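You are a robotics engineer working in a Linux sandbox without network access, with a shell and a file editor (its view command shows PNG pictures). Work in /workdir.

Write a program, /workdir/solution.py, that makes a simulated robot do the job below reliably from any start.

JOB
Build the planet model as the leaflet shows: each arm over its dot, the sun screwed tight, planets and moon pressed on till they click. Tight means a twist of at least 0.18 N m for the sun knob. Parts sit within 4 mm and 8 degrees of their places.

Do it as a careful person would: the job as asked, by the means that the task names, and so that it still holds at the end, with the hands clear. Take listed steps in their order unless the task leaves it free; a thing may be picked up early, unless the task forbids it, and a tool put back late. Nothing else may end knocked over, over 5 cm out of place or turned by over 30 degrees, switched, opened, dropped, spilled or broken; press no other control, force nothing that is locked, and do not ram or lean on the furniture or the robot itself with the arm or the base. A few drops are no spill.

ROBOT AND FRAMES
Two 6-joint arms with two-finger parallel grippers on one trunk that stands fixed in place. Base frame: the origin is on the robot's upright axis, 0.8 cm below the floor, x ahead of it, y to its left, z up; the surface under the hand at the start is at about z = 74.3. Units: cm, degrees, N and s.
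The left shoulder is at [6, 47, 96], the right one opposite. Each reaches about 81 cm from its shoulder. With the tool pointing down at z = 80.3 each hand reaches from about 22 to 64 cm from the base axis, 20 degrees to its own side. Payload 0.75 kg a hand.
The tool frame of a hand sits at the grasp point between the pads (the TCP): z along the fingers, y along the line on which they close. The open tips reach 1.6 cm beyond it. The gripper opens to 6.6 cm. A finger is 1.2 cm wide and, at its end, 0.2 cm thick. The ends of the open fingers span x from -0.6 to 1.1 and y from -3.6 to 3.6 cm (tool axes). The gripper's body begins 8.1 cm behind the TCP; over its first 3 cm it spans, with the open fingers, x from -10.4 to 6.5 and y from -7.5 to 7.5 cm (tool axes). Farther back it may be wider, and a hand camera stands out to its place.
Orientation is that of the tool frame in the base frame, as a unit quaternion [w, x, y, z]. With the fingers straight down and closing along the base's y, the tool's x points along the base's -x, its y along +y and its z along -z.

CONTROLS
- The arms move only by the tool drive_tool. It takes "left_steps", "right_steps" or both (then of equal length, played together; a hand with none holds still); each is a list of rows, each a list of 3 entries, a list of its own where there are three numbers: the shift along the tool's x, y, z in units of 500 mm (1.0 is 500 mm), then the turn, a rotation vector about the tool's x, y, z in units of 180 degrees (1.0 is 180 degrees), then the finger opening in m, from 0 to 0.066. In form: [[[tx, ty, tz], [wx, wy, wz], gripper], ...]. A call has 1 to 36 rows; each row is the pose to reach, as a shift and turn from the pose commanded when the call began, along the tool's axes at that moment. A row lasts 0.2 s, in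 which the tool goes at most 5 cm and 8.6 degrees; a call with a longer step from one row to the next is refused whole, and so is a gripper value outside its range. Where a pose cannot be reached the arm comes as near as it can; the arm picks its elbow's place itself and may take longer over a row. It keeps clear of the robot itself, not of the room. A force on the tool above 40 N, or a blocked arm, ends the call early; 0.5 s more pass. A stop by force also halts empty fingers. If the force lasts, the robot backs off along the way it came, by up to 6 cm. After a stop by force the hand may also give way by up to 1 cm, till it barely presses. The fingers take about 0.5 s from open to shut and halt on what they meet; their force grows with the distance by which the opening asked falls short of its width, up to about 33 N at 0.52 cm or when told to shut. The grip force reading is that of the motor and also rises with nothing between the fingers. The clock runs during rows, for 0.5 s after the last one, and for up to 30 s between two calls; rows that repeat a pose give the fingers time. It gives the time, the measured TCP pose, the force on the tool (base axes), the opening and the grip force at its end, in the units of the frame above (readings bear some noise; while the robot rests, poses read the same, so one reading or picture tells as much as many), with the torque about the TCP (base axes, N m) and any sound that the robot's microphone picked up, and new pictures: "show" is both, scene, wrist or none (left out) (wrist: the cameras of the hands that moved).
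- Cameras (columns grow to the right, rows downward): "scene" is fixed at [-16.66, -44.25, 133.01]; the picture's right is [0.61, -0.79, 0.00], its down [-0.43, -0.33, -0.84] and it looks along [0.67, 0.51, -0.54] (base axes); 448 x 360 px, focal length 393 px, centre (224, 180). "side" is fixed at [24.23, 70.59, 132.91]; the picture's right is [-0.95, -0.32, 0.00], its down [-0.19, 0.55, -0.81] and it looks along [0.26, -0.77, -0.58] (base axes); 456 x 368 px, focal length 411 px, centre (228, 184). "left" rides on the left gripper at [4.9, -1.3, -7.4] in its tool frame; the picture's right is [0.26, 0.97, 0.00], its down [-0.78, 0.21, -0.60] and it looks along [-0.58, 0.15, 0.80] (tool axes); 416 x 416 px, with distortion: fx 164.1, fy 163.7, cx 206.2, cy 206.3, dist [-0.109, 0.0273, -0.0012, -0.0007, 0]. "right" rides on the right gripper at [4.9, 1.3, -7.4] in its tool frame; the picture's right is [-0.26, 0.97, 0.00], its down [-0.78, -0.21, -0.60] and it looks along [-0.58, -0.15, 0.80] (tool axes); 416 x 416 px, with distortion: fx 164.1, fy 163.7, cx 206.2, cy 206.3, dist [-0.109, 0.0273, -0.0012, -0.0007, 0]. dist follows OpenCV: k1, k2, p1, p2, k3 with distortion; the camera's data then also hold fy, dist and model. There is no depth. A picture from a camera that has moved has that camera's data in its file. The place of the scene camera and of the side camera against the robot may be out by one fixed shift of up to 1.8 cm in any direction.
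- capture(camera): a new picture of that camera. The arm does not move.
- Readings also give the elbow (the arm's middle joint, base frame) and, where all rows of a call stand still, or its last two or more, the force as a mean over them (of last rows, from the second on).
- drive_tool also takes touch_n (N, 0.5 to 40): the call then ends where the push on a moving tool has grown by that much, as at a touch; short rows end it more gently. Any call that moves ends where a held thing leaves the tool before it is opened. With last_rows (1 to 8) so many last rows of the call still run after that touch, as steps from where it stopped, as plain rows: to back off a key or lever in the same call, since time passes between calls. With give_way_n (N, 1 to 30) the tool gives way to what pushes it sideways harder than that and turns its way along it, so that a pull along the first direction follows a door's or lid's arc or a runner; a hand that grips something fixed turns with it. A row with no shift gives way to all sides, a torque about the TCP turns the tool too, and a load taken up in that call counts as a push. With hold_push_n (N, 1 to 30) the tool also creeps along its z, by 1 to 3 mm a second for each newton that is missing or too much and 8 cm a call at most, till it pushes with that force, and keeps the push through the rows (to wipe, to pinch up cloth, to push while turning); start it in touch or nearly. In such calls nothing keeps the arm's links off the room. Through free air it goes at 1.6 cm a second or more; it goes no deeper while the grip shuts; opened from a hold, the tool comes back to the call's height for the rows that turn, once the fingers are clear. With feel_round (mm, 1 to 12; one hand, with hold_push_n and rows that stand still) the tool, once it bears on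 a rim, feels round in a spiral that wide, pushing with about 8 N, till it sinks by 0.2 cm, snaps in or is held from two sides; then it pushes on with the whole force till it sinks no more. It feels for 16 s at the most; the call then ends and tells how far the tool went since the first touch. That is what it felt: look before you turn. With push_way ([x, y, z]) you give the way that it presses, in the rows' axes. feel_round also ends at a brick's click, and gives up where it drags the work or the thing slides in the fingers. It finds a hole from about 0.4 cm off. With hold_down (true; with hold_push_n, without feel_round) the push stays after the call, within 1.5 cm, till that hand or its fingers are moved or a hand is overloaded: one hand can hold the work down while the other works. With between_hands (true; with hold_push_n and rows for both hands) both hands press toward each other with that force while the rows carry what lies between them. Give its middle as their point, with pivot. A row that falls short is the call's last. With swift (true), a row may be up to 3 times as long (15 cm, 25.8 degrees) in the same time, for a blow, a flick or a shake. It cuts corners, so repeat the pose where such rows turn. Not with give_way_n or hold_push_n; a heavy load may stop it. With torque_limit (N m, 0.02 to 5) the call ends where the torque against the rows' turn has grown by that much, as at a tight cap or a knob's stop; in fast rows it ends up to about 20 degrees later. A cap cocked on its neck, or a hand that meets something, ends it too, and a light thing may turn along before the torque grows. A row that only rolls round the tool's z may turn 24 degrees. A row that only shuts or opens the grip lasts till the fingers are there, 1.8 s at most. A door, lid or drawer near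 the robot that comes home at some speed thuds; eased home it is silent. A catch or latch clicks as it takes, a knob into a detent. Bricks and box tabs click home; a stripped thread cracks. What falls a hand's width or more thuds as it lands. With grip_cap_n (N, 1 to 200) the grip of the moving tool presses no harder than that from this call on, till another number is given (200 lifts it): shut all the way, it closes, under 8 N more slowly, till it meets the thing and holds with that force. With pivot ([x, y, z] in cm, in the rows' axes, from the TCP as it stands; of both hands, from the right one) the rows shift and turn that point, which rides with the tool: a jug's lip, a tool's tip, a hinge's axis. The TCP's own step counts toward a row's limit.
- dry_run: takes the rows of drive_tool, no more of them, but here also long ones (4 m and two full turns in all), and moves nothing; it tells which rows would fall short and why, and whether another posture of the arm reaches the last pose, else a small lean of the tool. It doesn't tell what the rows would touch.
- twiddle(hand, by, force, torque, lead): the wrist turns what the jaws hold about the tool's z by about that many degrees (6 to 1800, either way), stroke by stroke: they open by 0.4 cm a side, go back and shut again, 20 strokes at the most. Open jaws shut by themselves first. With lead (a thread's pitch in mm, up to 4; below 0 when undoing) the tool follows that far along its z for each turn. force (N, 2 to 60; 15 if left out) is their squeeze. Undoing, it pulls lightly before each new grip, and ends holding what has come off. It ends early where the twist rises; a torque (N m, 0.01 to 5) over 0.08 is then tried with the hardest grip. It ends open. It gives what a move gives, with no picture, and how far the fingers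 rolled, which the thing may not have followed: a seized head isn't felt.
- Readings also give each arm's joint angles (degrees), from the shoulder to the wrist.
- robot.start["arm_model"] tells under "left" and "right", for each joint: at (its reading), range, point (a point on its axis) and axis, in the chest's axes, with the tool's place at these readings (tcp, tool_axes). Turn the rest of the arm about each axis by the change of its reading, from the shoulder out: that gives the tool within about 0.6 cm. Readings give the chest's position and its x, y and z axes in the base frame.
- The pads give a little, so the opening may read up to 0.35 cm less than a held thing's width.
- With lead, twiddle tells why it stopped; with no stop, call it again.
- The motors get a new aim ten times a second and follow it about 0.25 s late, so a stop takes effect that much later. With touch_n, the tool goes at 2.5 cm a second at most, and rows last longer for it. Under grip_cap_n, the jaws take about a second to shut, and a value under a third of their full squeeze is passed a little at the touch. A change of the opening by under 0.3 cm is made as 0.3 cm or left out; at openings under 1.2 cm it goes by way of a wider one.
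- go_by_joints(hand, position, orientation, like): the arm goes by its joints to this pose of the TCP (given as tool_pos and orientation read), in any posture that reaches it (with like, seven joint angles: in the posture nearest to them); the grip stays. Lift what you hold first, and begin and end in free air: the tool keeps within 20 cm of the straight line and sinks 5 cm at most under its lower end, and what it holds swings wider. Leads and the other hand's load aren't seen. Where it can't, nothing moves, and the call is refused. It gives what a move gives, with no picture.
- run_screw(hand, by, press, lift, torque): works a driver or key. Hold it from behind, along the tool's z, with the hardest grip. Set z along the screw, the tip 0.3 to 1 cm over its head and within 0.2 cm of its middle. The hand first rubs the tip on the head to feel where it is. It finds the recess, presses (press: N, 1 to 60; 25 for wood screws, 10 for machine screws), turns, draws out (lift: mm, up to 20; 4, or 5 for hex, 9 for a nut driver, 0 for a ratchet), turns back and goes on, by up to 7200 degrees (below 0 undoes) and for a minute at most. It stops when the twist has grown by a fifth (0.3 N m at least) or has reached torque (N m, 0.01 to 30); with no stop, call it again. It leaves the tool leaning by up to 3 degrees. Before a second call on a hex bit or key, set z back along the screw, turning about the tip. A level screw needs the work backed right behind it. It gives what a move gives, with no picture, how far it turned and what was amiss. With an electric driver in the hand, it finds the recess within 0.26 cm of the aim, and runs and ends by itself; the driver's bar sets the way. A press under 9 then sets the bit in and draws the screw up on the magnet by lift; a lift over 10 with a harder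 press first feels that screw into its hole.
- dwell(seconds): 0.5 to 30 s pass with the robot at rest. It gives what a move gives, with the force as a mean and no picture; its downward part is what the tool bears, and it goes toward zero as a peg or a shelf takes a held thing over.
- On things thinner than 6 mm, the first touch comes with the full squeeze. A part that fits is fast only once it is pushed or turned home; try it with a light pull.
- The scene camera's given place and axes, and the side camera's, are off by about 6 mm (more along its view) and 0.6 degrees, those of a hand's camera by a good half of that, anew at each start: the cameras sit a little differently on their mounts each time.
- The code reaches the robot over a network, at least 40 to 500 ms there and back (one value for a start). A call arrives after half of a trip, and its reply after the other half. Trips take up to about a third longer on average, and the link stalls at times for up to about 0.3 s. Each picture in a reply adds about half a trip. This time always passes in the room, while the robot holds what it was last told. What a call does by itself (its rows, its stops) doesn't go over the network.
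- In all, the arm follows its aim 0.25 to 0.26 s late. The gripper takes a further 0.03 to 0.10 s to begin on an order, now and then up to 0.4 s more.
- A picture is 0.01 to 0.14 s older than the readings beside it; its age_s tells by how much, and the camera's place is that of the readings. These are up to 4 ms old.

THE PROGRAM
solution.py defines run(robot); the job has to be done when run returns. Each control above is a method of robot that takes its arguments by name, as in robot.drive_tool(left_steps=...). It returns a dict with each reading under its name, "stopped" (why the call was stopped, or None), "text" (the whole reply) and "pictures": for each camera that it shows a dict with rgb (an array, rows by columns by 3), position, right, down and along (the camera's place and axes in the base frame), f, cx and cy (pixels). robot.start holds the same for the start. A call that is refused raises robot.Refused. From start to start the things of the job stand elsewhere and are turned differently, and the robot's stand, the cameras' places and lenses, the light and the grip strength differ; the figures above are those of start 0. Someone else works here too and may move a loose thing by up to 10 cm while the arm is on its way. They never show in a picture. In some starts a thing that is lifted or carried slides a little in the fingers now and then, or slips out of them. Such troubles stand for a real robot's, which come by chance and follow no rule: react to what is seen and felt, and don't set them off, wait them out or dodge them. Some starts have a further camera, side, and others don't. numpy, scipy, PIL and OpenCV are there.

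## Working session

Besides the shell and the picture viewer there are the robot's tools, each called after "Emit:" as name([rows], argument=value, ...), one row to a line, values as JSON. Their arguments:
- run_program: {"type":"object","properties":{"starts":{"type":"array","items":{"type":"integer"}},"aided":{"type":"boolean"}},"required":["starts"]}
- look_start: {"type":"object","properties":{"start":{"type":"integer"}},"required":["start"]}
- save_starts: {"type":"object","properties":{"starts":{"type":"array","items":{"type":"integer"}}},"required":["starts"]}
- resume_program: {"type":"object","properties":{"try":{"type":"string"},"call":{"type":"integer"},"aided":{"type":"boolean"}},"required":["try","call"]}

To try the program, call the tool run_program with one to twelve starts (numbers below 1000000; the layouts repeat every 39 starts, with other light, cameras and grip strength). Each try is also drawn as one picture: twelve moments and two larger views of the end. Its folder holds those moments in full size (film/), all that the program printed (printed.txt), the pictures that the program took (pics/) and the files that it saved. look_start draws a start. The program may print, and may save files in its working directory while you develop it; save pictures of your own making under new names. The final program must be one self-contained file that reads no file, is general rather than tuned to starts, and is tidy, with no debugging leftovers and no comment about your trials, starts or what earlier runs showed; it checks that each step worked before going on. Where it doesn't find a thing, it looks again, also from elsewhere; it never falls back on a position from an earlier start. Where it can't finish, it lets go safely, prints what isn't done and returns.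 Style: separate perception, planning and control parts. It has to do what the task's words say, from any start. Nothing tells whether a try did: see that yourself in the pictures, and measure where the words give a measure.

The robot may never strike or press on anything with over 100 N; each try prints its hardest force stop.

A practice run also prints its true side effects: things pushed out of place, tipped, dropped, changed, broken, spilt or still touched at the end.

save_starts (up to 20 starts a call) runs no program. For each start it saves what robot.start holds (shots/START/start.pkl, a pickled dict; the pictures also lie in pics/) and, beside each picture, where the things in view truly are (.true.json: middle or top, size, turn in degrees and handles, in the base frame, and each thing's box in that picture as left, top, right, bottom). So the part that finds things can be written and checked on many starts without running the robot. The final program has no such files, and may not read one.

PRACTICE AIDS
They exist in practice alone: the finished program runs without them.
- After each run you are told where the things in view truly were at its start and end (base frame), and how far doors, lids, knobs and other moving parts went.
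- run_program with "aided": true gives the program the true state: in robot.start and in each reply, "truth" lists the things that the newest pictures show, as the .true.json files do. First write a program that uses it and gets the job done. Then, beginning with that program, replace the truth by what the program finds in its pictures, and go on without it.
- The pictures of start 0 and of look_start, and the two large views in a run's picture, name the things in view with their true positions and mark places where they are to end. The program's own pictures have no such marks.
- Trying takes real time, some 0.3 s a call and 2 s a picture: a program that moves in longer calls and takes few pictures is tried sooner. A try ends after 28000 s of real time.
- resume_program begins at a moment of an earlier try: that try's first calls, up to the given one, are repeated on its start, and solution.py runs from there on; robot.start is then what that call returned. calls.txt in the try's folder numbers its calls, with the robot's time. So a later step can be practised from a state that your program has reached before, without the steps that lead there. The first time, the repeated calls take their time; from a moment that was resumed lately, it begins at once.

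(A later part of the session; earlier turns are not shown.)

```bash
cd /workdir && cat src/f_plan.py
```

```text
# ======================================================================================
# Planning
# ======================================================================================

PAD_MIDDLE, JAW_ROOM = 0.37, 1.2
GRIPPER_BODY = np.array([[[-2.7, -7.5, -9.8], [2.7, 7.5, -8.1]],
                         [[-3.5, -4.5, -21.0], [3.5, 4.5, -9.8]],
                         [[-11.2, -2.3, -14.0], [-6.0, 2.3, -9.5]],
                         [[-7.0, -2.3, -16.0], [-3.5, 2.3, -10.5]]])
GRIPPER_SPHERES = np.array([[0, 3.5, 0, 2], [0, -3.5, 0, 2], [0, 4.6, -4, 3], [0, -4.6, -4, 3],
                            [0, 4.5, -9, 4.2], [0, -4.5, -9, 4.2], [5.4, 0, -8.3, 3], [-8.4, 0, -12, 4.4],
                            [0, 0, -13, 6], [0, 0, -19, 6]])


def aim(heading, lean):
    """The tool's rotation with the fingers leaning toward a bearing, the camera on top."""
    return turn(Z * heading) @ turn(Y * (180 - lean)) @ turn(Z * 180)


def squared(part, hold):
    """The part's pose in the tool's frame once the pads have shut on it."""
    rotation = hold[:3, :3]
    if not part.round:
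        across = bearing(rotation[1])
        if part.kind == "arm" and abs(wrap(across, 60)) < 15:
            across -= wrap(across, 60)
        rotation = swing(rotation @ spoke(across), Y) @ rotation
    return pose(hold[:3, 3] * [1, 0, 1], rotation)


def box_gaps(points, boxes):
    """The distances of points from boxes (least and greatest corner)."""
    return length(np.maximum(np.maximum(boxes[:, 0] - points[:, None], points[:, None] - boxes[:, 1]), 0))


@lru_cache
def gripper_shape(width):
    """Boxes that hold the gripper, and points on its outermost edges."""
    levels = [-8.1, -5.2, -4, -3, -2, -1.2, -0.5, 0.1, 0.6, 1.0, 1.3, 1.6]
    sections = np.array([[finger_corners(z, width, side) for z in levels] for side in (-1, 1)])
    slabs = np.concatenate([sections[:, 1:], sections[:, :-1]], 2).reshape(-1, 8, 3)
    corners = [corner for box in GRIPPER_BODY for corner in product(*box.T)]
    return np.r_[GRIPPER_BODY, np.stack([slabs.min(1), slabs.max(1)], 1)], np.r_[corners, sections.reshape(-1, 3)]


class Scene:
    """What is known of the table."""

    def __init__(self):
        self.parts, self.dial, self.leaflet = make_parts(), make_dial(), make_leaflet()
        self.mat = np.array([[-100, -100, -MAT_THICKNESS], [100, 100, 0]])
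        self.clutter = np.zeros((0, 4))

    def obstacles(self, without=None):
        things = [thing for thing in self.parts + [self.dial, self.leaflet]
                  if thing.pose is not None and thing is not without]
        return np.concatenate([thing.spheres() for thing in things] + [self.clutter])

    def headroom(self, points):
        """How far points are from the mat and the table."""
        return np.minimum(box_gaps(points, self.mat[None])[:, 0], points[:, 2] + MAT_THICKNESS)

    def grounded(self, part, frame):
        """A part's pose as it was seen, made to rest on the mat or the dial if it is well inside them."""
        place = frame[:3, 3]
        beyond_dial = length(place[:2] - self.dial.pose[:2, 3]) - DIAL_RADIUS
        beyond_mat = np.maximum(self.mat[0] - place, place - self.mat[1])[:2].max()
        rotation = frame[:3, :3] if part.kind == "arm" else np.eye(3)
        height = DIAL_TOP * (beyond_dial < 0) + part.foot + part.radius * length(rotation[2, :2])
        if beyond_mat > -0.7 or abs(place[2] - height) > 0.6:
            return frame
        return pose(np.r_[place[:2], height], rotation)

    def move_dial(self, frame):
        """Take note of the dial's new pose; what is fitted goes with it."""
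        for part in self.parts:
            if part.fitted:
                part.pose = frame @ inverse(self.dial.pose) @ part.pose
        self.dial.pose = frame

    def arm_of(self, ball):
        return self.parts[list(ARMS).index("earth" if ball.name == "moon" else ball.name)]

    def pin_offset(self, ball):
        """Where a ball's pin is on its arm."""
        arm = self.arm_of(ball)
        return np.array([ARMS[arm.name][1][ball.name == "moon"], 0, CUP_TOP - hub_height(arm.name)])

    def seat(self, part):
        """The part's pose in the finished model."""
        if part.kind == "arm":
            return spun(shifted(self.dial.pose, Z * hub_height(part.name)), ARMS[part.name][0])
        if part.kind == "ball":
            return self.arm_of(part).pose @ pose(self.pin_offset(part) + Z * part.foot)
        return shifted(self.dial.pose, Z * (POST_SHOULDER + COLLAR_HEIGHT * part.round + part.foot))


Move = namedtuple("Move", "cost hand grasp source target")


class Planner:
    """Chooses hands, grasps and ways. A grasp is the tool's pose in the part's frame."""

    def __init__(self, scene, hands):
        self.scene, self.hands = scene, hands
        self.random = np.random.default_rng(0)

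    def surroundings(self, hand, without=None, parked=False):
        """Spheres over all that a hand must avoid: the things, the robot's beam, and the
        other arm where it is, or else parked."""
        base = hand.calibration.base()
        spheres = beads(*apply(base, [[7, -56, 86], [7, 56, 86]]), 8.0)
        other, = (other for other in self.hands if other is not hand)
        joints = other.home if parked else other.joints
        pivots = apply(base, other.linkage.chain(joints)[0])
        spheres += beads(pivots[2], pivots[3], 6.0) + [[*apply(base, [6, y, 94]), 10] for y in (-47, 47)]
        gripper = np.c_[apply(other.calibration.tool(joints), GRIPPER_SPHERES[:, :3]), GRIPPER_SPHERES[:, 3]]
        return np.r_[spheres, gripper, self.scene.obstacles(without)]

    def clearance(self, hand, tool, width, spheres):
        """The gripper's least distance from the spheres; nearness to the table counts less."""
        boxes, corners = gripper_shape(round(width, 1))
        room = 6 * self.scene.headroom(apply(tool, corners)).min()
        local = apply(inverse(tool), spheres[:, :3])
        near = box_gaps(local, np.array([[boxes[:, 0].min(0), boxes[:, 1].max(0)]]))[:, 0] < spheres[:, 3] + 3
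        camera = length(local[near] - apply(hand.mount, -Z)) - 1.5
        gaps = np.minimum(box_gaps(local[near], boxes).min(1), camera) - spheres[near, 3]
        return gaps.min(initial=min(room, 3))

    @staticmethod
    def load_clearance(load, spheres, axes=3):
        """The least gap between two sets of spheres; with two axes, as seen from above."""
        near = spheres[length(spheres[:, :3] - load[0, :3]) < spheres[:, 3] + 20]
        return (cdist(load[:, :axes], near[:, :axes]) - load[:, 3:] - near[:, 3]).min(initial=3)

    @staticmethod
    def strain(hand, joints):
        """The cost of a posture; infinite near a joint's limit, a straight elbow or wrist."""
        if joints is None:
            return np.inf
        low, high = hand.linkage.limits.T
        margins = np.minimum(joints - np.maximum(low, [-110, -90, 20, -125, 6, -180]),
                             np.minimum(high, [110, 90, 160, 125, 180, 180]) - joints)
        return np.inf if margins.min() < 2 else np.square([3, 3, 3, 3, 5, 3] / margins).sum() + (34 / joints[2]) ** 5

    def station_cost(self, hand, part, frame, grasp, spheres, rise):
        """The cost of going straight down to a part at frame and up again, empty or laden."""
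        tool, cost, room = frame @ grasp, 0.0, 3.0
        for height in (0, rise):
            cost += self.strain(hand, hand.calibration.joints(shifted(tool, Z * height)))
            if cost == np.inf:
                return cost
        spheres = np.r_[spheres, part.spheres(frame)[length(part.body[:, :3]) > 1.3]]
        for height in [0, 0.6] + list(np.arange(1.5, rise + 1, 1.5)):
            room = min(room, self.clearance(hand, shifted(tool, Z * height), part.span + JAW_ROOM, spheres))
            if room < 0.15:
                return np.inf
        return cost + 0.6 / room

    @staticmethod
    def rise(part, frame):
        """How far a part has to go straight up to be free of the model or of its neighbours."""
        return max(POST_TOP + part.foot + 2 - frame[2, 3], 4) if frame[2, 3] - part.foot > DIAL_TOP + 0.6 else 6

    @staticmethod
    def grasp_with(part, frame, rotation):
        """The grasp of a part at frame by a tool so turned, high enough to clear the ground."""
        pad = np.array([PAD_MIDDLE, 0, part.depth])
        tip_drop = ((pad - finger_corners(1.6, 0, 1)[::2]) @ rotation[2]).max()
        lift = max(tip_drop + 0.2 - part.rest_height(frame), 0)
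        return inverse(frame) @ pose(frame[:3, 3] + Z * lift - rotation @ pad, rotation)

    def grasps(self, part, frame):
        """The grasps of a part, with their costs. Best is a lean that has the camera above
        the part, and a hub taken by its flats."""
        if part.round and frame[2, 2] < 0.95:
            ways = product(range(0, 360, 20), range(-45, 50, 10))
        else:
            headings = (-150, -60, -30, 0, 30, 60, 150, 180) if part.kind == "arm" else (0,)
            frame, ways = pose(), product(headings, (-45, -35, -25, -12, 0, 12, 22, 30, 35, 40))
        for heading, lean in ways:
            cost = 3 * np.tanh(((lean - 32) / 25) ** 2) + 1.5 * (part.kind == "arm" and heading % 60 == 0)
            yield cost, self.grasp_with(part, frame, aim(heading, lean))

    @staticmethod
    def variants(part, frame):
        """The poses that are the same as this one for a part that is round about its z."""
        return [frame] if part.kind == "arm" or (part.round and frame[2, 2] < 0.95) else [spun(frame, angle) for angle in range(0, 360, 15)]

    def stations(self, hand, part, frames, grasp, spheres):
        costs = [self.station_cost(hand, part, frame, grasp, spheres, self.rise(part, frame)) for frame in frames]
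        return [(cost, frame, hand.calibration.joints(frame @ grasp))
                for cost, frame in zip(costs, frames) if cost < np.inf]

    def holds(self, part, frame):
        """For each hand and grasp that can get at the part there: cost, hand, grasp, stations."""
        result = []
        for hand in self.hands:
            spheres = self.surroundings(hand, part, parked=True)
            for cost, grasp in self.grasps(part, frame):
                stations = self.stations(hand, part, self.variants(part, frame), grasp, spheres)
                result += [(cost, hand, grasp, stations)] * bool(stations)
        return result

    def link(self, part, holds, frame):
        """The cheapest move from one of the holds to frame, or None."""
        moves, spheres = [], {hand: self.surroundings(hand, part, parked=True) for hand in self.hands}
        for cost, hand, grasp, stations in holds:
            ends = self.stations(hand, part, self.variants(part, frame), grasp, spheres[hand])
            moves += [Move(cost + a + b + np.square((p - q) / 250).sum(), hand, grasp, source, target)
                      for (a, source, p), (b, target, q) in product(stations, ends)]
        return min(moves, key=lambda move: move.cost, default=None)

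    def free_places(self, part, rotations, around):
        """Poses at which a part can be set down on the mat or the dial, scattered about a point."""
        spheres, (low, high), centre = self.scene.obstacles(part), self.scene.mat, self.scene.dial.pose[:3, 3]
        for _ in range(3000):
            place = np.r_[around[:2] + self.random.normal(0, 13, 2), 0]
            on_dial = length(place - centre) < DIAL_RADIUS
            frame = pose(place, turn(Z * self.random.uniform(0, 360)) @ self.random.choice(rotations))
            frame = shifted(frame, Z * (part.rest_height(frame) + on_dial * DIAL_TOP))
            load = part.spheres(frame)
            if on_dial:
                borne = length(load[:, :2] - centre[:2]).max() < DIAL_RADIUS - 1.5
            else:
                borne = ((load[:, :2] > low[:2] + 2) & (load[:, :2] < high[:2] - 2)).all()
            if borne and self.load_clearance(load, spheres[spheres[:, 2] > on_dial - 0.5], 2) > 1:
                yield frame

    def next_move(self, part):
        """The move that brings a part to its seat, or else to a place from which one can.

        Gives the move and whether it ends at the seat.
        """
        holds = [(0, hand, inverse(hand.hold), [(0, part.pose, hand.joints)]) for hand in self.hands if hand.load is part]
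        seat, holds = self.scene.seat(part), holds or self.holds(part, part.pose)
        direct = self.link(part, holds, seat)
        if direct is not None and direct.cost < 7:
            return direct, True
        options, endings = [(direct.cost - 6, direct)] if direct else [], self.holds(part, seat)
        if not holds or not endings:
            raise Blocked(f"no hand can get at the {part}" + " in its seat" * bool(holds))
        rotations = [np.eye(3)] + [part.pose[:3, :3]] * bool(part.round and part.pose[2, 2] < 0.8)
        for count, place in enumerate(self.free_places(part, rotations, seat[:3, 3] - 5 * X)):
            second = self.link(part, endings, place) if place[2, 2] > 0.95 else \
                self.link(part, self.holds(part, place), seat)
            first = second and self.link(part, holds, place)
            if first:
                options.append((first.cost + second.cost + 3 * (place[2, 2] < 0.95), first))
            if count * len(options) > 250 or count > 400:
                break
        if not options:
            raise Blocked(f"no way to bring the {part} to its seat")
        move = min(options, key=lambda option: option[0])[1]
        return move, move is direct

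    def sweep(self, knob):
        """The hand, the grasp and the bearings of the best clockwise stroke round the knob."""
        strokes = []
        for hand, lean in product(self.hands, (-55, -45, -32, -15, 0, 30, 50)):
            spheres, grasp = self.surroundings(hand, knob, parked=True), self.grasp_with(knob, pose(), aim(0, lean))
            angles, worth, roll = [], 0, None
            for angle in range(360, -360, -7):
                frame = pose(knob.pose[:3, 3], turn(Z * angle))
                cost = self.station_cost(hand, knob, frame, grasp, spheres, 0)
                last, roll = roll, hand.calibration.joints(frame @ grasp)[5] if cost < 4 else None
                if last is None or roll is None or abs(roll - last) > 20:
                    angles, worth = [], 0
                if roll is not None:
                    angles, worth = angles + [angle], worth + 2 - cost
                    strokes.append((worth, hand, grasp, angles))
                if worth < 0:
                    angles, worth = [], 0
        if not strokes:
            raise Blocked(f"no hand can turn the {knob}")
        return max(strokes, key=lambda stroke: stroke[0])[1:]

    def viewpoint(self, hand, point, elevations, distances, shun=(), extra=np.zeros((0, 4))):
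        """The joints of a free posture from which the hand's camera sees a point, as near as
        may be, and not along the level directions to shun; None if there is none."""
        spheres, offers = np.r_[self.surroundings(hand), extra], []
        for heading, elevation, distance, glance in product(range(0, 360, 20), elevations, distances, (12, 36, 56)):
            rotation = aim(heading, glance + elevation - 90)
            sight = rotation @ unit(turn(-Y * glance)[:, 2] + 0.1 * hand.sign * Y)
            tool = pose(point - distance * sight - rotation @ hand.mount[:3, 3], rotation)
            joints = hand.calibration.joints(tool)
            cost = self.strain(hand, joints) + distance / 4 + sum(4 * sight[:2] @ way[:2] for way in shun)
            if cost < np.inf and tool[2, 3] > 3:
                offers.append((cost + np.abs(joints - hand.joints).sum() / 200, tool, joints))
        return next((joints for _, tool, joints in sorted(offers, key=lambda offer: offer[0])
                     if self.clearance(hand, tool, 6.6, spheres) > 1.5), None)

    def peeks(self, hand, tool, point):
        """Two poses near tool from which the camera sees a point past the fingers and their load."""
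        spheres, offers = self.surroundings(hand, hand.load), []
        for shift in product(np.arange(-4, 4.1), np.arange(-4, 4.1), [0]):
            near = shifted(tool, shift)
            eye = apply(near, hand.mount[:3, 3])
            sight = np.array(beads(point + 2 * unit(eye - point), eye, 0.6))
            if (self.strain(hand, hand.calibration.joints(near)) < np.inf
                    and box_gaps(apply(inverse(near), sight[:, :3]), gripper_shape(round(hand.width, 1))[0]).min() > 0.6
                    and self.load_clearance(sight, np.r_[spheres, hand.load.spheres(near @ hand.hold)]) > 0
                    and self.clearance(hand, near, hand.width, spheres) > 0.8):
                offers.append((length(shift), unit(eye - point), near))
        pairs = [(min(length(p - q), 0.35) - 0.03 * (a + b), [first, second])
                 for (a, p, first), (b, q, second) in product(offers, offers)]
        return max(pairs, key=lambda pair: pair[0], default=(0, [tool]))[1]

    def route(self, hand, goal):
        """Joint waypoints that take a hand, with what it holds, to goal through free air."""
        spheres = self.surroundings(hand, hand.load)

        def room(joints):
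            tool = hand.calibration.tool(joints)
            gap = min(self.clearance(hand, tool, hand.width, spheres), tool[2, 3] - 2)
            if hand.load is None:
                return gap
            load = hand.load.spheres(tool @ hand.hold)
            return min(gap, self.load_clearance(load, spheres), (load[:, 2] - load[:, 3]).min())

        def free(start, end, margin):
            travel = np.abs(end - start) @ [1.1, 1.1, 0.8, 0.35, 0.35, 0.22]
            return all(room(joints) >= margin for joints in np.linspace(start, end, int(travel / 1.5) + 2))

        def raised(joints, height):
            higher = hand.calibration.joints(shifted(hand.calibration.tool(joints), Z * height))
            return joints if self.strain(hand, higher) == np.inf or abs(higher[5] - joints[5]) > 90 else higher

        margin = min(1.8, 0.8 * room(hand.joints), 0.8 * room(goal))
        for first, second in sorted(product((0, 5, 10, 16), repeat=2), key=sum):
            path = [hand.joints, raised(hand.joints, first), raised(goal, second), goal]
            if all(free(*leg, margin) for leg in zip(path, path[1:])):
                return path[1:]
        for _ in range(150):
            first, second = self.random.uniform(0, 16, 2)
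            via = hand.home + self.random.normal(0, [15, 8, 8, 10, 15, 0])
            via[0] += self.random.uniform() * ((hand.joints[0] + goal[0]) / 2 - via[0])
            path = [hand.joints, raised(hand.joints, first), np.r_[via[:5], hand.joints[5]],
                    np.r_[via[:5], goal[5]], raised(goal, second), goal]
            if all(free(*leg, margin) for leg in zip(path, path[1:])):
                return path[1:]
        raise Setback(f"no free way for the {hand.side} hand")
```

```bash
cd /workdir && cat src/g_hand.py src/h_watch.py
```

```text
# ======================================================================================
# Control: one hand
# ======================================================================================

class Hand:
    """Drives one arm in joint space, making up for the sag and the friction of its joints."""

    FRICTION = np.array([0.2, 0.15, 0.2, 0.15, 0.12, 0.25])
    LOAD_FRICTION = np.array([0, 0.07, 0.05, 0, 0, 0])
    LEAST_STEP = np.array([0.035, 0.06, 0.08, 0.12, 0.1, 0.3])
    SAG = np.array([0, -0.16, -0.16, 0, 0, 0])
    COMPLIANCE = np.array([0.28, 0.28, 0.28, 1.0, 1.0, 2.0])

    def __init__(self, robot, side, stand):
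        self.robot, self.side = robot, side
        self.sign, self.clicked = 1 if side == "left" else -1, False
        self.linkage = Linkage(robot.start["arm_model"][side], np.round(robot.start["chest position"], 1))
        self.calibration = Calibration(self.linkage, stand)
        self.read(robot.start)
        self.command, self.opening = self.joints, self.width
        self.mount = inverse(self.linkage.forward(self.joints)) @ View(robot.start["pictures"][side]).pose
        self.slack = np.array([-self.FRICTION, self.FRICTION])
        self.home = self.linkage.solve(pose([34, self.sign * 42, 106], aim(180, 0)))
        self.in_step, self.load, self.hold = False, None, None

    def read(self, reply):
        def reading(name):
            return reply[f"{self.side}_{name}"]

        self.reply, self.width, self.force = reply, reading("width"), np.array(reading("wrist_force"))
        self.clicked |= any(sound in str(reply.get("heard")) for sound in ("snap", "click"))
        if reply.get("heard") or reply.get("stopped"): D('  !!', reply.get("heard"), reply.get("stopped")) #D
        rounded = np.delete(reading("joint angles"), 2) * self.linkage.signs
        pivots, axes, tool = self.linkage.chain(rounded)
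        slopes = np.radians(np.cross(axes, tool[:3, 3] - pivots))
        miss = reading("tool_pos") - tool[:3, 3]
        self.joints = rounded + slopes @ np.linalg.solve(slopes.T @ slopes + 0.06 * np.eye(3), miss)

    @property
    def tool(self):
        """The gripper's true pose on the mat."""
        return self.calibration.tool(self.joints)

    def posture(self, tool):
        joints = self.calibration.joints(tool)
        if joints is None:
            raise Setback(f"a place is out of the {self.side} hand's reach")
        return joints

    def jump(self, joints):
        """Go to joints by an absolute order, after which the commanded pose is known."""
        goal = self.linkage.forward(joints)
        self.read(self.robot.go_by_joints(
            hand=self.side, position=goal[:3, 3].tolist(),
            orientation=np.roll(Rotation.from_matrix(goal[:3, :3]).as_quat(), 1).tolist(),
            like=np.insert(joints * self.linkage.signs, 2, 0).tolist()))
        self.command, self.in_step = joints, not self.reply["stopped"]

    def send(self, commands, **options):
        """Play joint commands, one a row."""
        for first in range(0, len(commands), 36):
            batch = commands[first:first + 36]
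            origin = inverse(self.linkage.forward(self.command))
            steps = [origin @ self.linkage.forward(command) for command in batch]
            rows = [[(step[:3, 3] / 50).tolist(), (turn_vector(step[:3, :3]) / 180).tolist(),
                     min(float(self.opening) / 100, 0.066)] for step in steps]
            self.read(self.robot.drive_tool(**{f"{self.side}_steps": rows}, **options))
            self.command = batch[-1]
            if self.reply["stopped"]:
                self.command, self.in_step = self.joints, False
                raise Setback(self.reply["stopped"])

    def idle_command(self, joints):
        """The command at which the joints rest here without straining against friction."""
        return joints + self.SAG * self.linkage.weight(joints) + self.slack.mean(0)

    def follow(self, path, pace=4.0, learn=0.25, push=(0, 0, 0), **options):
        """Run through a path of joint values, at most pace cm a row, exerting the force push.

        In free air, learn is the share of the final miss that is put down to friction.
        """
        points = [self.joints]
        for goal in path:
            start = points[-1]
            marks = [self.linkage.forward(joints) for joints in np.linspace(start, goal, 7)]
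            steps = np.array([difference(b, a) for a, b in zip(marks, marks[1:])])
            rows = max(6 * length(steps[:, :3]).max() / pace, 0.82 * length(steps[:, 3:]).max(),
                       np.abs(goal - start).max() / 10)
            points += list(np.linspace(start, goal, int(rows) + 2)[1:])
        points = [joints + self.COMPLIANCE * self.linkage.torques(joints, push) for joints in points]
        rest, commands = self.joints, []
        for joints in points[1:]:
            ways = np.sign(joints - rest) * (np.abs(joints - rest) > self.LEAST_STEP)
            rest = np.where(ways, joints, rest)
            friction = (self.slack[1] - self.slack[0]) / 2 + self.LOAD_FRICTION * np.abs(self.linkage.weight(rest))
            commands.append(self.idle_command(rest) + ways * np.maximum(friction, 0.01))
        self.send(self.eased(commands), **options)
        self.slack += learn * np.clip(rest - self.joints, -0.7, 0.7) * [ways < 0, ways > 0]

    def glide(self, tool, pace=1.0, **manner):
        """Take the gripper to a pose on a straight line."""
        start = self.tool
        step = difference(tool, start)
        shares = np.linspace(0, 1, int(max(length(step[:3]) / pace, length(step[3:]) / 4)) + 2)[1:]
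        path = [self.posture(nudged(start, share * step)) for share in shares]
        if np.abs(np.diff([self.joints] + path, axis=0)).max() > 60:
            raise Setback(f"the {self.side} hand cannot go straight there")
        self.follow(path, 1.2 * pace, **manner)

    def settle(self, tool, tolerance=0.07, tries=6):
        """Glide to a pose through free air, and correct what friction leaves over."""
        for _ in range(tries):
            miss = difference(tool, self.tool)
            if length(miss * [1, 1, 0.3, 0.03, 0.03, 0.03]) < tolerance:
                break
            self.glide(tool)

    def dipped(self, joints, depth):
        """The joints after the shoulder alone has lowered the gripper, which it does very straight."""
        return joints + [0, np.degrees(depth / self.linkage.torques(joints, -100 * Z)[1]), 0, 0, 0, 0]

    def eased(self, commands):
        """The commands, with rows put in where a step would be too long for one row."""
        result = [self.command]
        for command in commands:
            step = difference(self.linkage.forward(command), self.linkage.forward(result[-1]))
            rows = int(max(length(step[:3]) / 4.5, length(step[3:]) / 7.5)) + 1
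            result += list(np.linspace(result[-1], command, rows + 1)[1:])
        return result[1:]

    def set_opening(self, opening, **options):
        """Let the joints rest, then move the fingers."""
        self.send([self.idle_command(self.joints)])
        self.opening = opening
        self.send([self.command] * 2, **options)

    def remount(self, mount):
        self.calibration.reseat(self.mount, mount)
        self.mount = mount

    def picture(self):
        return View(self.robot.capture(camera=self.side)["pictures"][self.side])



# ======================================================================================
# Control: looking round
# ======================================================================================

class Surveyor:
    """Takes the hands' cameras about and keeps the scene up to date."""

    # Places of the left hand from the dial's middle, with heading and lean; the right mirrors them.
    TOUR = [((-10, 6, 20), 100, -10), ((-6, 12, 24), 180, 0), ((0, 18, 19), 70, -10), ((-10, 20, 18), 225, 0),
            ((-8, 24, 20), 180, 0), ((-4, 26, 20), 135, 0), ((0, 30, 19), 90, 0), ((3, 30, 18), 270, 0)]

    def __init__(self, robot):
        self.robot, self.scene = robot, Scene()
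        self.hands = [Hand(robot, side, pose([-50, 0, -74.3])) for side in ("left", "right")]
        self.planner = Planner(self.scene, self.hands)

    def look(self, hand):
        """A new picture; where it shows enough printed lines, they calibrate the arm."""
        view, dial = hand.picture(), self.scene.dial
        view.pose, spread = hand.calibration.predict(hand.joints, hand.mount)
        fix = locate(view, spread, None if dial.pose is None else dial.pose[:2, 3])
        view.located = fix is not None
        view.mask_gripper(view.pose @ inverse(hand.mount), hand.width)
        if view.located:
            hand.calibration.correct(hand.joints, hand.mount, view.pose, fix.information)
            if fix.centre is not None:
                yaw = find_dial_yaw(fix.centre, [view], 0 if dial.pose is None else bearing(dial.pose[:3, 0]))
                self.scene.move_dial(pose(np.r_[fix.centre, 0], turn(Z * yaw)))
        return view

    def tour(self, hand):
        """Pictures of the hand's half of the table, from above all that stands on it."""
        views = []
        for place, heading, lean in self.TOUR:
            middle = np.zeros(3) if self.scene.dial.pose is None else self.scene.dial.pose[:3, 3]
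            tool = pose(middle + np.multiply(place, [1, hand.sign, 1]), aim(heading * hand.sign, lean))
            while (joints := hand.calibration.joints(tool)) is None or joints[2] < 30:
                tool = shifted(tool, [-1, hand.sign, 0])
            hand.follow([joints])
            views.append(self.look(hand))
        hand.follow([hand.home])
        return views

    def survey(self):
        """Calibrate both hands and find the dial, the leaflet, the mat and the parts."""
        scene, views = self.scene, []
        for hand in self.hands:
            hand.jump(hand.home)
        for hand in self.hands:
            seen = self.tour(hand)
            mean = View(dict(self.robot.start["pictures"][hand.side], rgb=np.mean([v.rgb for v in seen], 0)))
            mean.pose = hand.mount
            hand.remount(fit_mount(mean, hand.width))
            for view in seen:
                view.mask_gripper(view.pose @ inverse(hand.mount), hand.width)
            views += [view for view in seen if view.located]
        if scene.dial.pose is None:
            raise Setback("the dial was not found")
        centre = scene.dial.pose[:2, 3]
        scene.move_dial(pose(np.r_[centre, 0], turn(Z * find_dial_yaw(centre, best_views(views, np.r_[centre, 0])))))
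        mosaic = Mosaic(views, centre + [-30, -44], centre + [36, 44])
        scene.leaflet.pose, scene.mat = find_leaflet(scene.leaflet, mosaic), find_mat(mosaic)
        for part, frame in find_parts(scene.parts, mosaic, scene.obstacles()).items():
            part.pose = scene.grounded(part, frame)
        scene.clutter = find_clutter(mosaic, scene.mat, scene.obstacles())

    def views_of(self, point, count, distances=(14, 18, 23, 29)):
        """Located pictures of a point from different sides, taken by the nearer hand."""
        hand = min(self.hands, key=lambda hand: length(apply(hand.calibration.base(), hand.linkage.shoulder) - point))
        hand.opening, views = 6.6, []
        self.make_room(hand)
        for _ in range(count):
            joints = self.planner.viewpoint(hand, point, (50, 62), distances, [unit(point - v.position) for v in views])
            if joints is not None:
                self.travel(hand, joints)
                views.append(self.look(hand))
        return [view for view in views if view.located]

    def search(self, part):
        """Look for a part where it last was, then all over the table."""
        scene, centre, views = self.scene, self.scene.dial.pose[:3, 3], []
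        last = centre if part.last_place is None else part.last_place * [1, 1, 0]
        patches = [centre + [x, y, 0] for x, y in product((-12, 14), (-30, -11, 11, 30))]
        for point in [last] + sorted(patches, key=lambda patch: length(patch - last)):
            views += self.views_of(point, 4)
            mosaic = Mosaic(views[-4:], point[:2] - 17, point[:2] + 17)
            missing = [other for other in scene.parts if other.pose is None]
            for found, frame in find_parts(missing, mosaic, scene.obstacles()).items():
                found.pose = scene.grounded(found, frame)
                D('  found', found, frame[:3, 3], last, 'tilt %.0f' % tilt(frame), TR(found), [view.index for view in views]) #D
            if part.pose is not None:
                return
        raise Blocked(f"the {part} is nowhere to be seen")

    def make_room(self, hand):
        """Park the other hand."""
        for other in self.hands:
            if other is not hand and other.load is None and np.abs(other.joints - other.home)[:3].max() > 5:
                other.follow(self.planner.route(other, np.r_[other.home[:5], other.joints[5]]))

    def travel(self, hand, joints):
        """Take a hand to joints through free air."""
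        self.make_room(hand)
        hand.follow(self.planner.route(hand, joints))

    def reach(self, hand, tool):
        self.travel(hand, hand.posture(tool))
```

```bash
cd /workdir && cat src/i_build.py dev/x_common.py dev/rec.py dev/lib.py dev/ed.py
```

```text
# ======================================================================================
# Control: building
# ======================================================================================

class Builder(Surveyor):
    """Carries out the leaflet's steps, one part after the other."""

    def pick(self, part, move):
        """Go down to a part, watching it all the way, grip it and lift it."""
        hand, views, rise = move.hand, [], self.planner.rise(part, move.source)
        part.pose, hand.opening = move.source, part.span + JAW_ROOM
        self.reach(hand, shifted(part.pose @ move.grasp, Z * rise))
        for height in (rise, 3.5, 1.2):
            hand.settle(shifted(part.pose @ move.grasp, Z * height), 0.2)
            views.append(self.look(hand))
            frame = track(part, part.pose, views, spread_of(0.3, 0.03, 1.0 * (part.kind == "arm") + 0.01, 3))
            if frame is None:
                part.lose()
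                raise Setback(f"the {part} is not where it was")
            D('  fit', views[-1].index, views[-1].located, difference(frame, part.pose)) #D
            part.pose = frame
        hand.settle(part.pose @ move.grasp, 0.06)
        D('  at', difference(hand.tool, part.pose @ move.grasp), hand.force) #D
        hand.set_opening(0)
        D('  closed', hand.width, difference(hand.tool, part.pose @ move.grasp)) #D
        hand.load, hand.hold = part, squared(part, inverse(hand.tool) @ part.pose)
        hand.glide(shifted(hand.tool, Z * rise))
        self.check_hold(hand)

    def check_hold(self, hand):
        """See how the part lies in the fingers now."""
        part, view = hand.load, self.look(hand)
        tool = view.pose @ inverse(hand.mount)
        axes = np.kron(np.eye(2), (tool @ hand.hold)[:3, :3])
        frame = track(part, tool @ hand.hold, [view], axes @ spread_of(0.25, 0.05, 0.3, 3) @ axes.T)
        if frame is None or hand.width < 2 * part.radius - 0.5:
            raise Setback(f"the {part} is not in the fingers")
        D('  hold', view.index, view.located, difference(frame, tool @ hand.hold), 'tilt %.1f' % tilt(frame), hand.width, TR(part)) #D
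        hand.hold, part.pose = inverse(tool) @ frame, frame

    def release(self, hand, rise):
        """Open the fingers and take the hand straight up."""
        part = hand.load
        part.pose = hand.tool @ hand.hold
        hand.set_opening(part.span + JAW_ROOM)
        hand.load = None
        hand.glide(shifted(hand.tool, Z * rise))

    def set_down(self, part, move):
        """Put the held part down, so that it can be taken in another way."""
        hand = move.hand
        self.reach(hand, shifted(move.target, 6 * Z) @ inverse(hand.hold))
        for height in (5, 0.6):
            hand.settle(shifted(move.target, Z * height) @ inverse(hand.hold), 0.2)
            self.check_hold(hand)
        hand.glide(shifted(move.target, -0.1 * Z) @ inverse(hand.hold), 0.3, learn=0)
        self.release(hand, 6)
        part.pose[2, 3] = move.target[2, 3]
        self.look(hand) #D
        D('  put', TR(part)) #D

    def thread(self, part, move):
        """Slide the held arm or collar down the post."""
        hand, dial = move.hand, self.scene.dial
        seat, bottom = inverse(dial.pose) @ move.target, move.target[2, 3] - part.foot

        def tool_at(height):
            return shifted(dial.pose @ seat, Z * (height - bottom)) @ inverse(hand.hold)

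        self.reach(hand, tool_at(POST_TOP + 2))
        for height in (POST_TOP + 0.4, POST_TOP + 0.3, POST_TOP - 1.2):
            self.check_hold(hand)
            hand.settle(tool_at(height))
        for height in list(np.arange(POST_SHOULDER - 0.3, bottom + 0.5, -2.0)) + [bottom]:
            for force in (0, 3, 8, 14):
                hand.glide(tool_at(height), 0.4, learn=0, push=-force * Z)
                D('  down %.1f' % (height - bottom), force, difference(hand.tool @ hand.hold, tool_at(height) @ hand.hold), hand.force) #D
                if hand.tool[2, 3] - tool_at(height)[2, 3] < 0.8:
                    break
        hand.glide(tool_at(bottom), 0.4, learn=0, push=-7 * Z)
        D('  home', difference(hand.tool @ hand.hold, dial.pose @ seat), hand.force) #D
        self.release(hand, POST_TOP + 2 - bottom)
        part.pose, part.fitted, part.fast = dial.pose @ seat, True, True
        self.look(hand)
        D('  end', TR(part), TR(dial), dial.pose[:2, 3]) #D

    def engage(self, hand, seat, tip):
        """Lower the held part's socket over the pin, whose tip it meets so far above its seat."""
        def tool_at(height):
            return shifted(seat(), Z * height) @ inverse(hand.hold)

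        def level():
            return hand.tool[2, 3] - tool_at(0)[2, 3]

        for offset in np.r_[np.zeros((2, 3)), 0.13 * spoke(np.arange(0, 720, 144.0))]:
            hand.settle(tool_at(tip + 0.4), 0.15)
            self.check_hold(hand)
            above = hand.dipped(hand.posture(shifted(tool_at(tip), offset)), -0.3)
            hand.settle(hand.calibration.tool(above), 0.06, 12)
            D('  hover', difference(hand.tool @ hand.hold, seat())) #D
            hand.follow([hand.dipped(hand.joints, level() - tip + 0.6)], learn=0)
            D('  dip', difference(hand.tool @ hand.hold, seat()), hand.force) #D
            hand.glide(tool_at(tip - 0.5), learn=0, push=-3 * Z)
            D('  in', difference(hand.tool @ hand.hold, seat()), hand.force) #D
            if level() < tip - 0.25:
                return
        raise Setback(f"the {hand.load} does not go over its pin")

    def start_screw(self, knob, move):
        """Set the held knob on the tip of the post."""
        hand, seat = move.hand, inverse(self.scene.dial.pose) @ move.target
        self.reach(hand, shifted(move.target, 3.5 * Z) @ inverse(hand.hold))
        self.engage(hand, lambda: self.scene.dial.pose @ seat, 1.1)
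        self.release(hand, 4)
        knob.fitted = True

    def tighten(self, knob):
        """Turn the knob clockwise, stroke by stroke, until the twist stops the hand.

        It counts as tight only when a fresh, slow stroke is stopped at once.
        """
        dial, bottom = self.scene.dial, self.scene.seat(knob)[2, 3]
        knob.depth = 0.2
        hand, grasp, angles = self.planner.sweep(knob)

        def knob_at(angle):
            return pose(np.r_[dial.pose[:2, 3], knob.pose[2, 3]], turn(Z * angle))

        def circle_round(bearings, grip, **manner):
            hand.follow([hand.posture(knob_at(angle) @ grip) for angle in bearings], **manner)

        middle, hand.opening = len(angles) // 2, knob.span + JAW_ROOM
        self.reach(hand, shifted(knob_at(angles[middle]) @ grasp, 4 * Z))
        self.look(hand)
        hand.settle(knob_at(angles[middle]) @ grasp, 0.2)
        circle_round(angles[middle::-1], grasp)
        for turned in range(0, 10 * 360, angles[0] - angles[-1]):
            self.look(hand)
            hand.settle(knob_at(angles[0]) @ grasp, 0.12, 3)
            hand.set_opening(0)
            if hand.width < knob.radius:
                knob.lose()
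                raise Setback(f"the {knob} is not on the post")
            grip = inverse(knob_at(angles[0])) @ hand.tool
            slow = np.linspace(angles[0], angles[4], 10)[1:]
            for bearings in [angles[1:]] if turned else [slow, angles[5:]]:
                try:
                    circle_round(bearings, grip, learn=0, push=-4 * Z, torque_limit=0.22)
                except Setback as stop:
                    D('  turned', turned, bearings is slow, hand.reply[hand.side + '_torque'], TR(knob), TR(dial)) #D
                    knob.fast = bearings is slow and "torque" in str(stop)
                    hand.set_opening(knob.span + JAW_ROOM)
                    return self.recover()
            knob.pose[2, 3] = max(knob.pose[2, 3] - SCREW_PITCH * (angles[0] - angles[-1]) / 360, bottom)
            hand.set_opening(knob.span + JAW_ROOM)
            circle_round(angles[-2::-1], grasp)
        raise Setback(f"the {knob} does not get tight")

    def press(self, ball, move):
        """Find the held ball's pin, set the ball on it and press till it clicks."""
        hand, scene, views = move.hand, self.scene, []
        above = shifted(move.target, 4.5 * Z) @ inverse(hand.hold)
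        for tool in self.planner.peeks(hand, above, move.target[:3, 3] - Z * ball.foot):
            self.reach(hand, tool)
            views.append(self.look(hand))
        pin = find_pin(scene.arm_of(ball).pose, scene.pin_offset(ball), views)
        if pin is None:
            raise Setback(f"the pin for the {ball} is not to be seen")
        seat, hand.clicked = pose(pin[:3, 3] + PIN_LENGTH * (pin[:3, 2] - Z) + Z * ball.foot, move.target[:3, :3]), False
        hand.glide(above)
        self.engage(hand, lambda: seat, PIN_LENGTH)
        for force in np.arange(6, 23, 2.0):
            if hand.clicked:
                break
            hand.glide(seat @ inverse(hand.hold), learn=0, push=-force * Z)
            D('  push', force, difference(hand.tool @ hand.hold, seat), hand.force, hand.width) #D
        self.release(hand, 4)
        ball.pose, ball.fitted, ball.fast = seat, hand.clicked, hand.clicked
        self.look(hand)
        D('  end', TR(ball), TR(scene.dial)) #D

    def recover(self):
        """After a setback, take note of what was dropped and bring the hands clear."""
        for hand in self.hands:
            if hand.load is not None and hand.width < hand.load.radius:
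                hand.load.pose = hand.tool @ hand.hold
                hand.load.lose()
                hand.load = None
            for _ in range(12):
                higher = hand.calibration.joints(shifted(hand.tool, 1.5 * Z))
                if hand.tool[2, 3] > POST_TOP + 6 or self.planner.strain(hand, higher) == np.inf:
                    break
                hand.follow([higher], learn=0)
            if not hand.in_step:
                hand.jump(hand.idle_command(hand.joints))

    def advance(self, part):
        """Take the next step that a part needs."""
        if part.fitted:
            return self.tighten(part)
        if part.pose is None:
            self.search(part)
        move, final = self.planner.next_move(part)
        D(part, move.hand.side, 'lean %.0f yb %.0f cost %.1f' % (np.degrees(np.arcsin(move.grasp[2, 0])), bearing(move.grasp[:, 1]), move.cost), final, move.hand.reply['clock']) #D
        if move.hand.load is None:
            self.pick(part, move)
        steps = {"arm": self.thread, "collar": self.thread, "knob": self.start_screw, "ball": self.press}
        (steps[part.kind] if final else self.set_down)(part, move)

    def fit(self, part):
        """Bring a part to its seat and make it fast, trying again after setbacks."""
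        for _ in range(12):
            try:
                self.advance(part)
            except Blocked:
                raise
            except Setback as setback:
                print(f"Setback: {setback}")
                SAVE(self, f'{part.name}{part.kind}{_}') #D
                self.recover()
            if part.fast:
                return
        raise Blocked(f"the {part} could not be fitted")

    def build(self):
        self.survey()
        for part in self.scene.parts:
            SAVE(self, part.name + part.kind) #D
            self.fit(part)


def run(robot):
    builder = Builder(robot)
    try:
        builder.build()
    except Setback as setback:
        print(f"Stopped: {setback}")
    undone = [str(part) for part in builder.scene.parts if not part.fast]
    print("Not done: " + ", ".join(undone) if undone else "The planet model is built.")

def observe(S,h,point,shun=(),el=(0,8,16),ds=(11,14,18,23)):
    o,=[o for o in S.hands if o is not h];o.opening=6.6
    q=S.planner.viewpoint(o,point,el,ds,shun)
    if q is None: print('no viewpoint');return
    o.follow(S.planner.route(o,q));v=S.look(o);print('  obs',v.index,v.located,point-v.position);return v
def extra(h): return {k:v for k,v in h.reply.items() if not k.startswith(('left','right','chest','text','clock','pictures','truth','stopped'))}
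def hover(S,p,m):
    h=m.hand;S.reach(h,shifted(m.target,Z*3.5)@inverse(h.hold))
    for z in (1.5,1.4):
        S.check_hold(h);h.settle(shifted(m.target,Z*z)@inverse(h.hold),.05)
    p.pose=h.tool@h.hold;pt=p.pose[:3,3]-Z*p.foot
    v=observe(S,h,pt)
    if v: observe(S,h,pt,[unit(pt-v.position)])
    return m

# ---- development recorder ----
import pickle as _pk, time as _time, traceback as _tb, sys as _sys
np.set_printoptions(precision=2, suppress=True, linewidth=170)
_VIEWS=[];D=print
class _Rec:
    def __init__(s, robot): s._r = robot; s.start = robot.start; s.Refused = robot.Refused; s.log = [('start', {}, robot.start)]; s.truth={}
    def __getattr__(s, name):
        if name.startswith('__'): raise AttributeError(name)
        def f(**k):
            try: r = getattr(s._r, name)(**k)
            except s.Refused as e: s.log.append((name, k, str(e))); raise
            if r.get('truth') and name=='capture':
                T=r['truth'];T=T.get('things',T) if isinstance(T,dict) else T
                for t in T: s.truth[t['name']]=t
            s.log.append((name, k, r)); return r
        return f
_look=Surveyor.look
def _look2(s,hand):
    v=_look(s,hand);v.index=len(_VIEWS)
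    _VIEWS.append(dict({k:x for k,x in v.__dict__.items() if k!='tones'},rgb=v.rgb.astype(np.uint8),side=hand.side,mount=hand.mount,width=hand.width,hold=hand.hold,load=str(hand.load),call=len(REC.log)-1,
        poses={str(t):t.pose for t in s.scene.parts+[s.scene.dial,s.scene.leaflet]},truth=dict(REC.truth),by=_sys._getframe(1).f_code.co_name,base=hand.calibration.base()))
    return v
Surveyor.look=_look2
def TR(p):
    t=REC.truth.get(str(p));return t and (t['centre'],t['yaw'],t['tilt'],t['foot_top_z'])
class _P(_pk.Pickler):
    def persistent_id(s,o):
        if o is REC: return 'REC'
        if isinstance(o,type) and globals().get(o.__name__) is o and o.__module__==__name__: return o.__name__
class _U(_pk.Unpickler):
    def persistent_load(s,k): return globals()[k]
def SAVE(o,name):
    with open(f'ck_{name}.pkl','wb') as f: _P(f).dump(o)
    print('checkpoint',name,'call',sum(not isinstance(r,str) for _,_,r in REC.log)-1)
def LOAD(path): return _U(open(path,'rb')).load()
_run = run
def run(robot):
    global REC
    REC = _Rec(robot); t = _time.time()
    try: _run(REC)
    except Exception: _tb.print_exc(file=_sys.stdout); print('CRASH')
    finally:
        _pk.dump(REC.log, open('log.pkl', 'wb')); _pk.dump(_VIEWS, open('views.pkl', 'wb')); print('real', round(_time.time() - t), 'cpu', round(_time.process_time()), 'views', len(_VIEWS)); print(' ' * 2600)
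import sys,glob,pickle,time
sys.path.insert(0,'/workdir')
from tools import *
for f in sorted(glob.glob('/workdir/src/*.py')): exec(compile(open(f).read(),f,'exec'))
np.set_printoptions(precision=2, suppress=True, linewidth=170)
def getlog(r):
    return pickle.load(open(sorted(glob.glob(f'/workdir/runs/{r}*/log.pkl'))[0] if 'start' not in r else f'/workdir/runs/{r}/log.pkl','rb'))
class Fake:
    class Refused(Exception): pass
    def __init__(s,log): s.start=log[0][2]
def frames(log,side,stand=None):
    h=Hand(Fake(log),side,pose([-50,0,-74.3]) if stand is None else stand);out=[]
    for n,k,r in log[1:]:
        if isinstance(r,str): continue
        if f'{side}_tool_pos' in r: h.read(r)
        if side in (r.get('pictures') or {}): out.append((h.joints.copy(),h.width,View(r['pictures'][side])))
    return h,out
def mkview(d):
    v=View.__new__(View);v.__dict__.update(d);v.rgb=v.rgb.astype(np.float32);m=v.rgb[mat_mask(v.rgb)];v.tones=tone(v.rgb*(MAT_COLOUR/np.median(m,0) if len(m)>500 else 1));return v
def sv(n):
    o=pickle.load(open(f'/workdir/tmp/sv{n}.pkl','rb'))
    return [mkview(d) for d in o['left']+o['right']],o
def crop(v,point,half,size=300,draw=(),up=True):
    """virtual pinhole looking at point; half = cm half-width"""
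    a=unit(point-v.position);r=unit(np.cross(a,Z)) if abs(a[2])<.98 else unit(np.cross(a,X));d=np.cross(a,r)
    g=np.linspace(-half,half,size);P=point+g[None,:,None]*r+g[:,None,None]*d
    im=cv2.remap(v.rgb,v.project(P).astype(np.float32),None,cv2.INTER_CUBIC).clip(0,255).astype(np.uint8)
    for k,Q in enumerate(draw):
        w=Q-v.position;w=w*length(point-v.position)/(w@a)[:,None]
        for x,y in np.c_[w@r,w@d]/half*(size-1)/2+(size-1)/2:
            if abs(x)<1e4 and abs(y)<1e4: cv2.circle(im,(int(round(x)),int(round(y))),1 if size>330 else 0,[(255,0,255),(0,255,255),(255,0,0)][k%3],-1)
    return im
def outl(p,f,v): return apply(f,p.outline(apply(inverse(f),v.position))[0])
def true_pose(t,M):
    p=[p for p in make_parts() if str(p)==t['name']][0]
    c=np.array([*t['centre'][:2],t['foot_top_z'][0]+p.foot])
    if p.kind=='arm': c-=(t['size'][0]/2-1.3)*spoke(t['yaw'])
    return M@pose(c,turn(Z*t['yaw']))
def true_world(n):
    T=truth(n);st=load(n);d=T['star dial']
    class R: start=st
    M=pose([-50,0,-d['foot_top_z'][0]]);H=[Hand(R,s,M) for s in('left','right')]
    for h in H: h.joints=h.home
    sc=Scene();sc.dial.pose=M@pose([*d['centre'][:2],d['foot_top_z'][0]],turn(Z*d['yaw']));sc.mat[1,2]=-.8
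    for p in sc.parts:
        if str(p) in T: p.pose=true_pose(T[str(p)],M)
    return sc,H,Planner(sc,H)
def views(r):
    return [mkview(d) for d in pickle.load(open(sorted(glob.glob(f'/workdir/runs/{r}/views.pkl' if 'start' in r else f'/workdir/runs/{r}*/views.pkl'))[0],'rb'))]
def label(im,t): cv2.putText(im,str(t),(3,13),0,0.45,(255,255,255),1);return im
def moves(r,S=None):
    L=getlog(r.replace('_','_start'));H={h.side:h for h in S.hands} if S else {s:Hand(Fake(L),s,pose()) for s in('left','right')};C={s:h.linkage.forward(h.command) for s,h in H.items()};out=[]
    for i,(n,k,rep) in enumerate(L):
        if isinstance(rep,str): continue
        if n=='go_by_joints':
            C[k['hand']]=pose(k['position'],Rotation.from_quat(np.roll(k['orientation'],-1)).as_matrix());H[k['hand']].read(rep)
        if n=='drive_tool':
            s='left' if 'left_steps' in k else 'right';h=H[s];j0=h.joints;h.read(rep)
            P=[C[s]]+[C[s]@pose(np.array(a)*50,turn(np.array(b)*180)) for a,b,g in k[s+'_steps']];C[s]=P[-1]
            out.append(dict(i=i,side=s,cmd=np.array([h.linkage.solve(p) for p in P]),j0=j0,j=h.joints,w=h.linkage.weight(h.joints),F=h.force,T=np.array(rep[s+'_torque']),open=k[s+'_steps'][-1][2],h=h,rep=rep,k=k))
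    return out
REC=None;D=print
def TR(p): return None
class _U(pickle.Unpickler):
    def persistent_load(s,k): return globals()[k]
def ck(r,name): return _U(open(f"/workdir/runs/{r.replace('_','_start')}/ck_{name}.pkl",'rb')).load()
def why(S,p,frame):
    pl=S.planner
    for h in S.hands:
        sp=np.r_[pl.surroundings(h,p,parked=True),p.spheres(frame)[length(p.body[:,:3])>1.3]]
        for c,g in pl.grasps(p,frame):
            t=frame@g;q=h.calibration.joints(t);q2=h.calibration.joints(shifted(t,Z*pl.rise(p,frame)))
            if q is None: continue
            boxes,_=gripper_shape(round(p.span+1.2,1));gap=box_gaps(apply(inverse(t),sp[:,:3]),boxes).min(1)-sp[:,3]
            print(h.side,'lean %.0f yb %.0f'%(np.degrees(np.arcsin(g[2,0])),bearing(g[:,1])),np.round(q),'%.1f %.1f'%(pl.strain(h,q),pl.strain(h,q2)),'gap %.2f'%gap.min(),sp[gap.argmin()],'%.1f'%pl.station_cost(h,p,frame,g,pl.surroundings(h,p,parked=True),pl.rise(p,frame)))
def plan_map(S,name='a'):
    im=np.full((700,1000,3),255,np.uint8);c=S.scene.dial.pose[:3,3];f=lambda p:(int(500-(p[1]-c[1])*10),int(400-(p[0]-c[0])*10))
    cv2.rectangle(im,f(S.scene.mat[0]),f(S.scene.mat[1]),(0,150,0))
    for s in S.scene.obstacles(): cv2.circle(im,f(s),int(s[3]*10),(255,0,0) if s[3]==.25 and s[2]==.25 else (0,0,0))
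    return im
def sub(f,*pairs):
    p='/workdir/src/'+f if '/' not in f else f;s=open(p).read()
    for a,b in zip(pairs[::2],pairs[1::2]):
        assert s.count(a)==1,(s.count(a),a)
        s=s.replace(a,b)
    open(p,'w').write(s)
def cut(f,a,b,new):
    p='/workdir/src/'+f if '/' not in f else f;s=open(p).read();assert s.count(a)==1,(s.count(a),a)
    i=s.index(a);j=len(s) if b is None else s.index(b,i+1);open(p,'w').write(s[:i]+new+s[j:])
```

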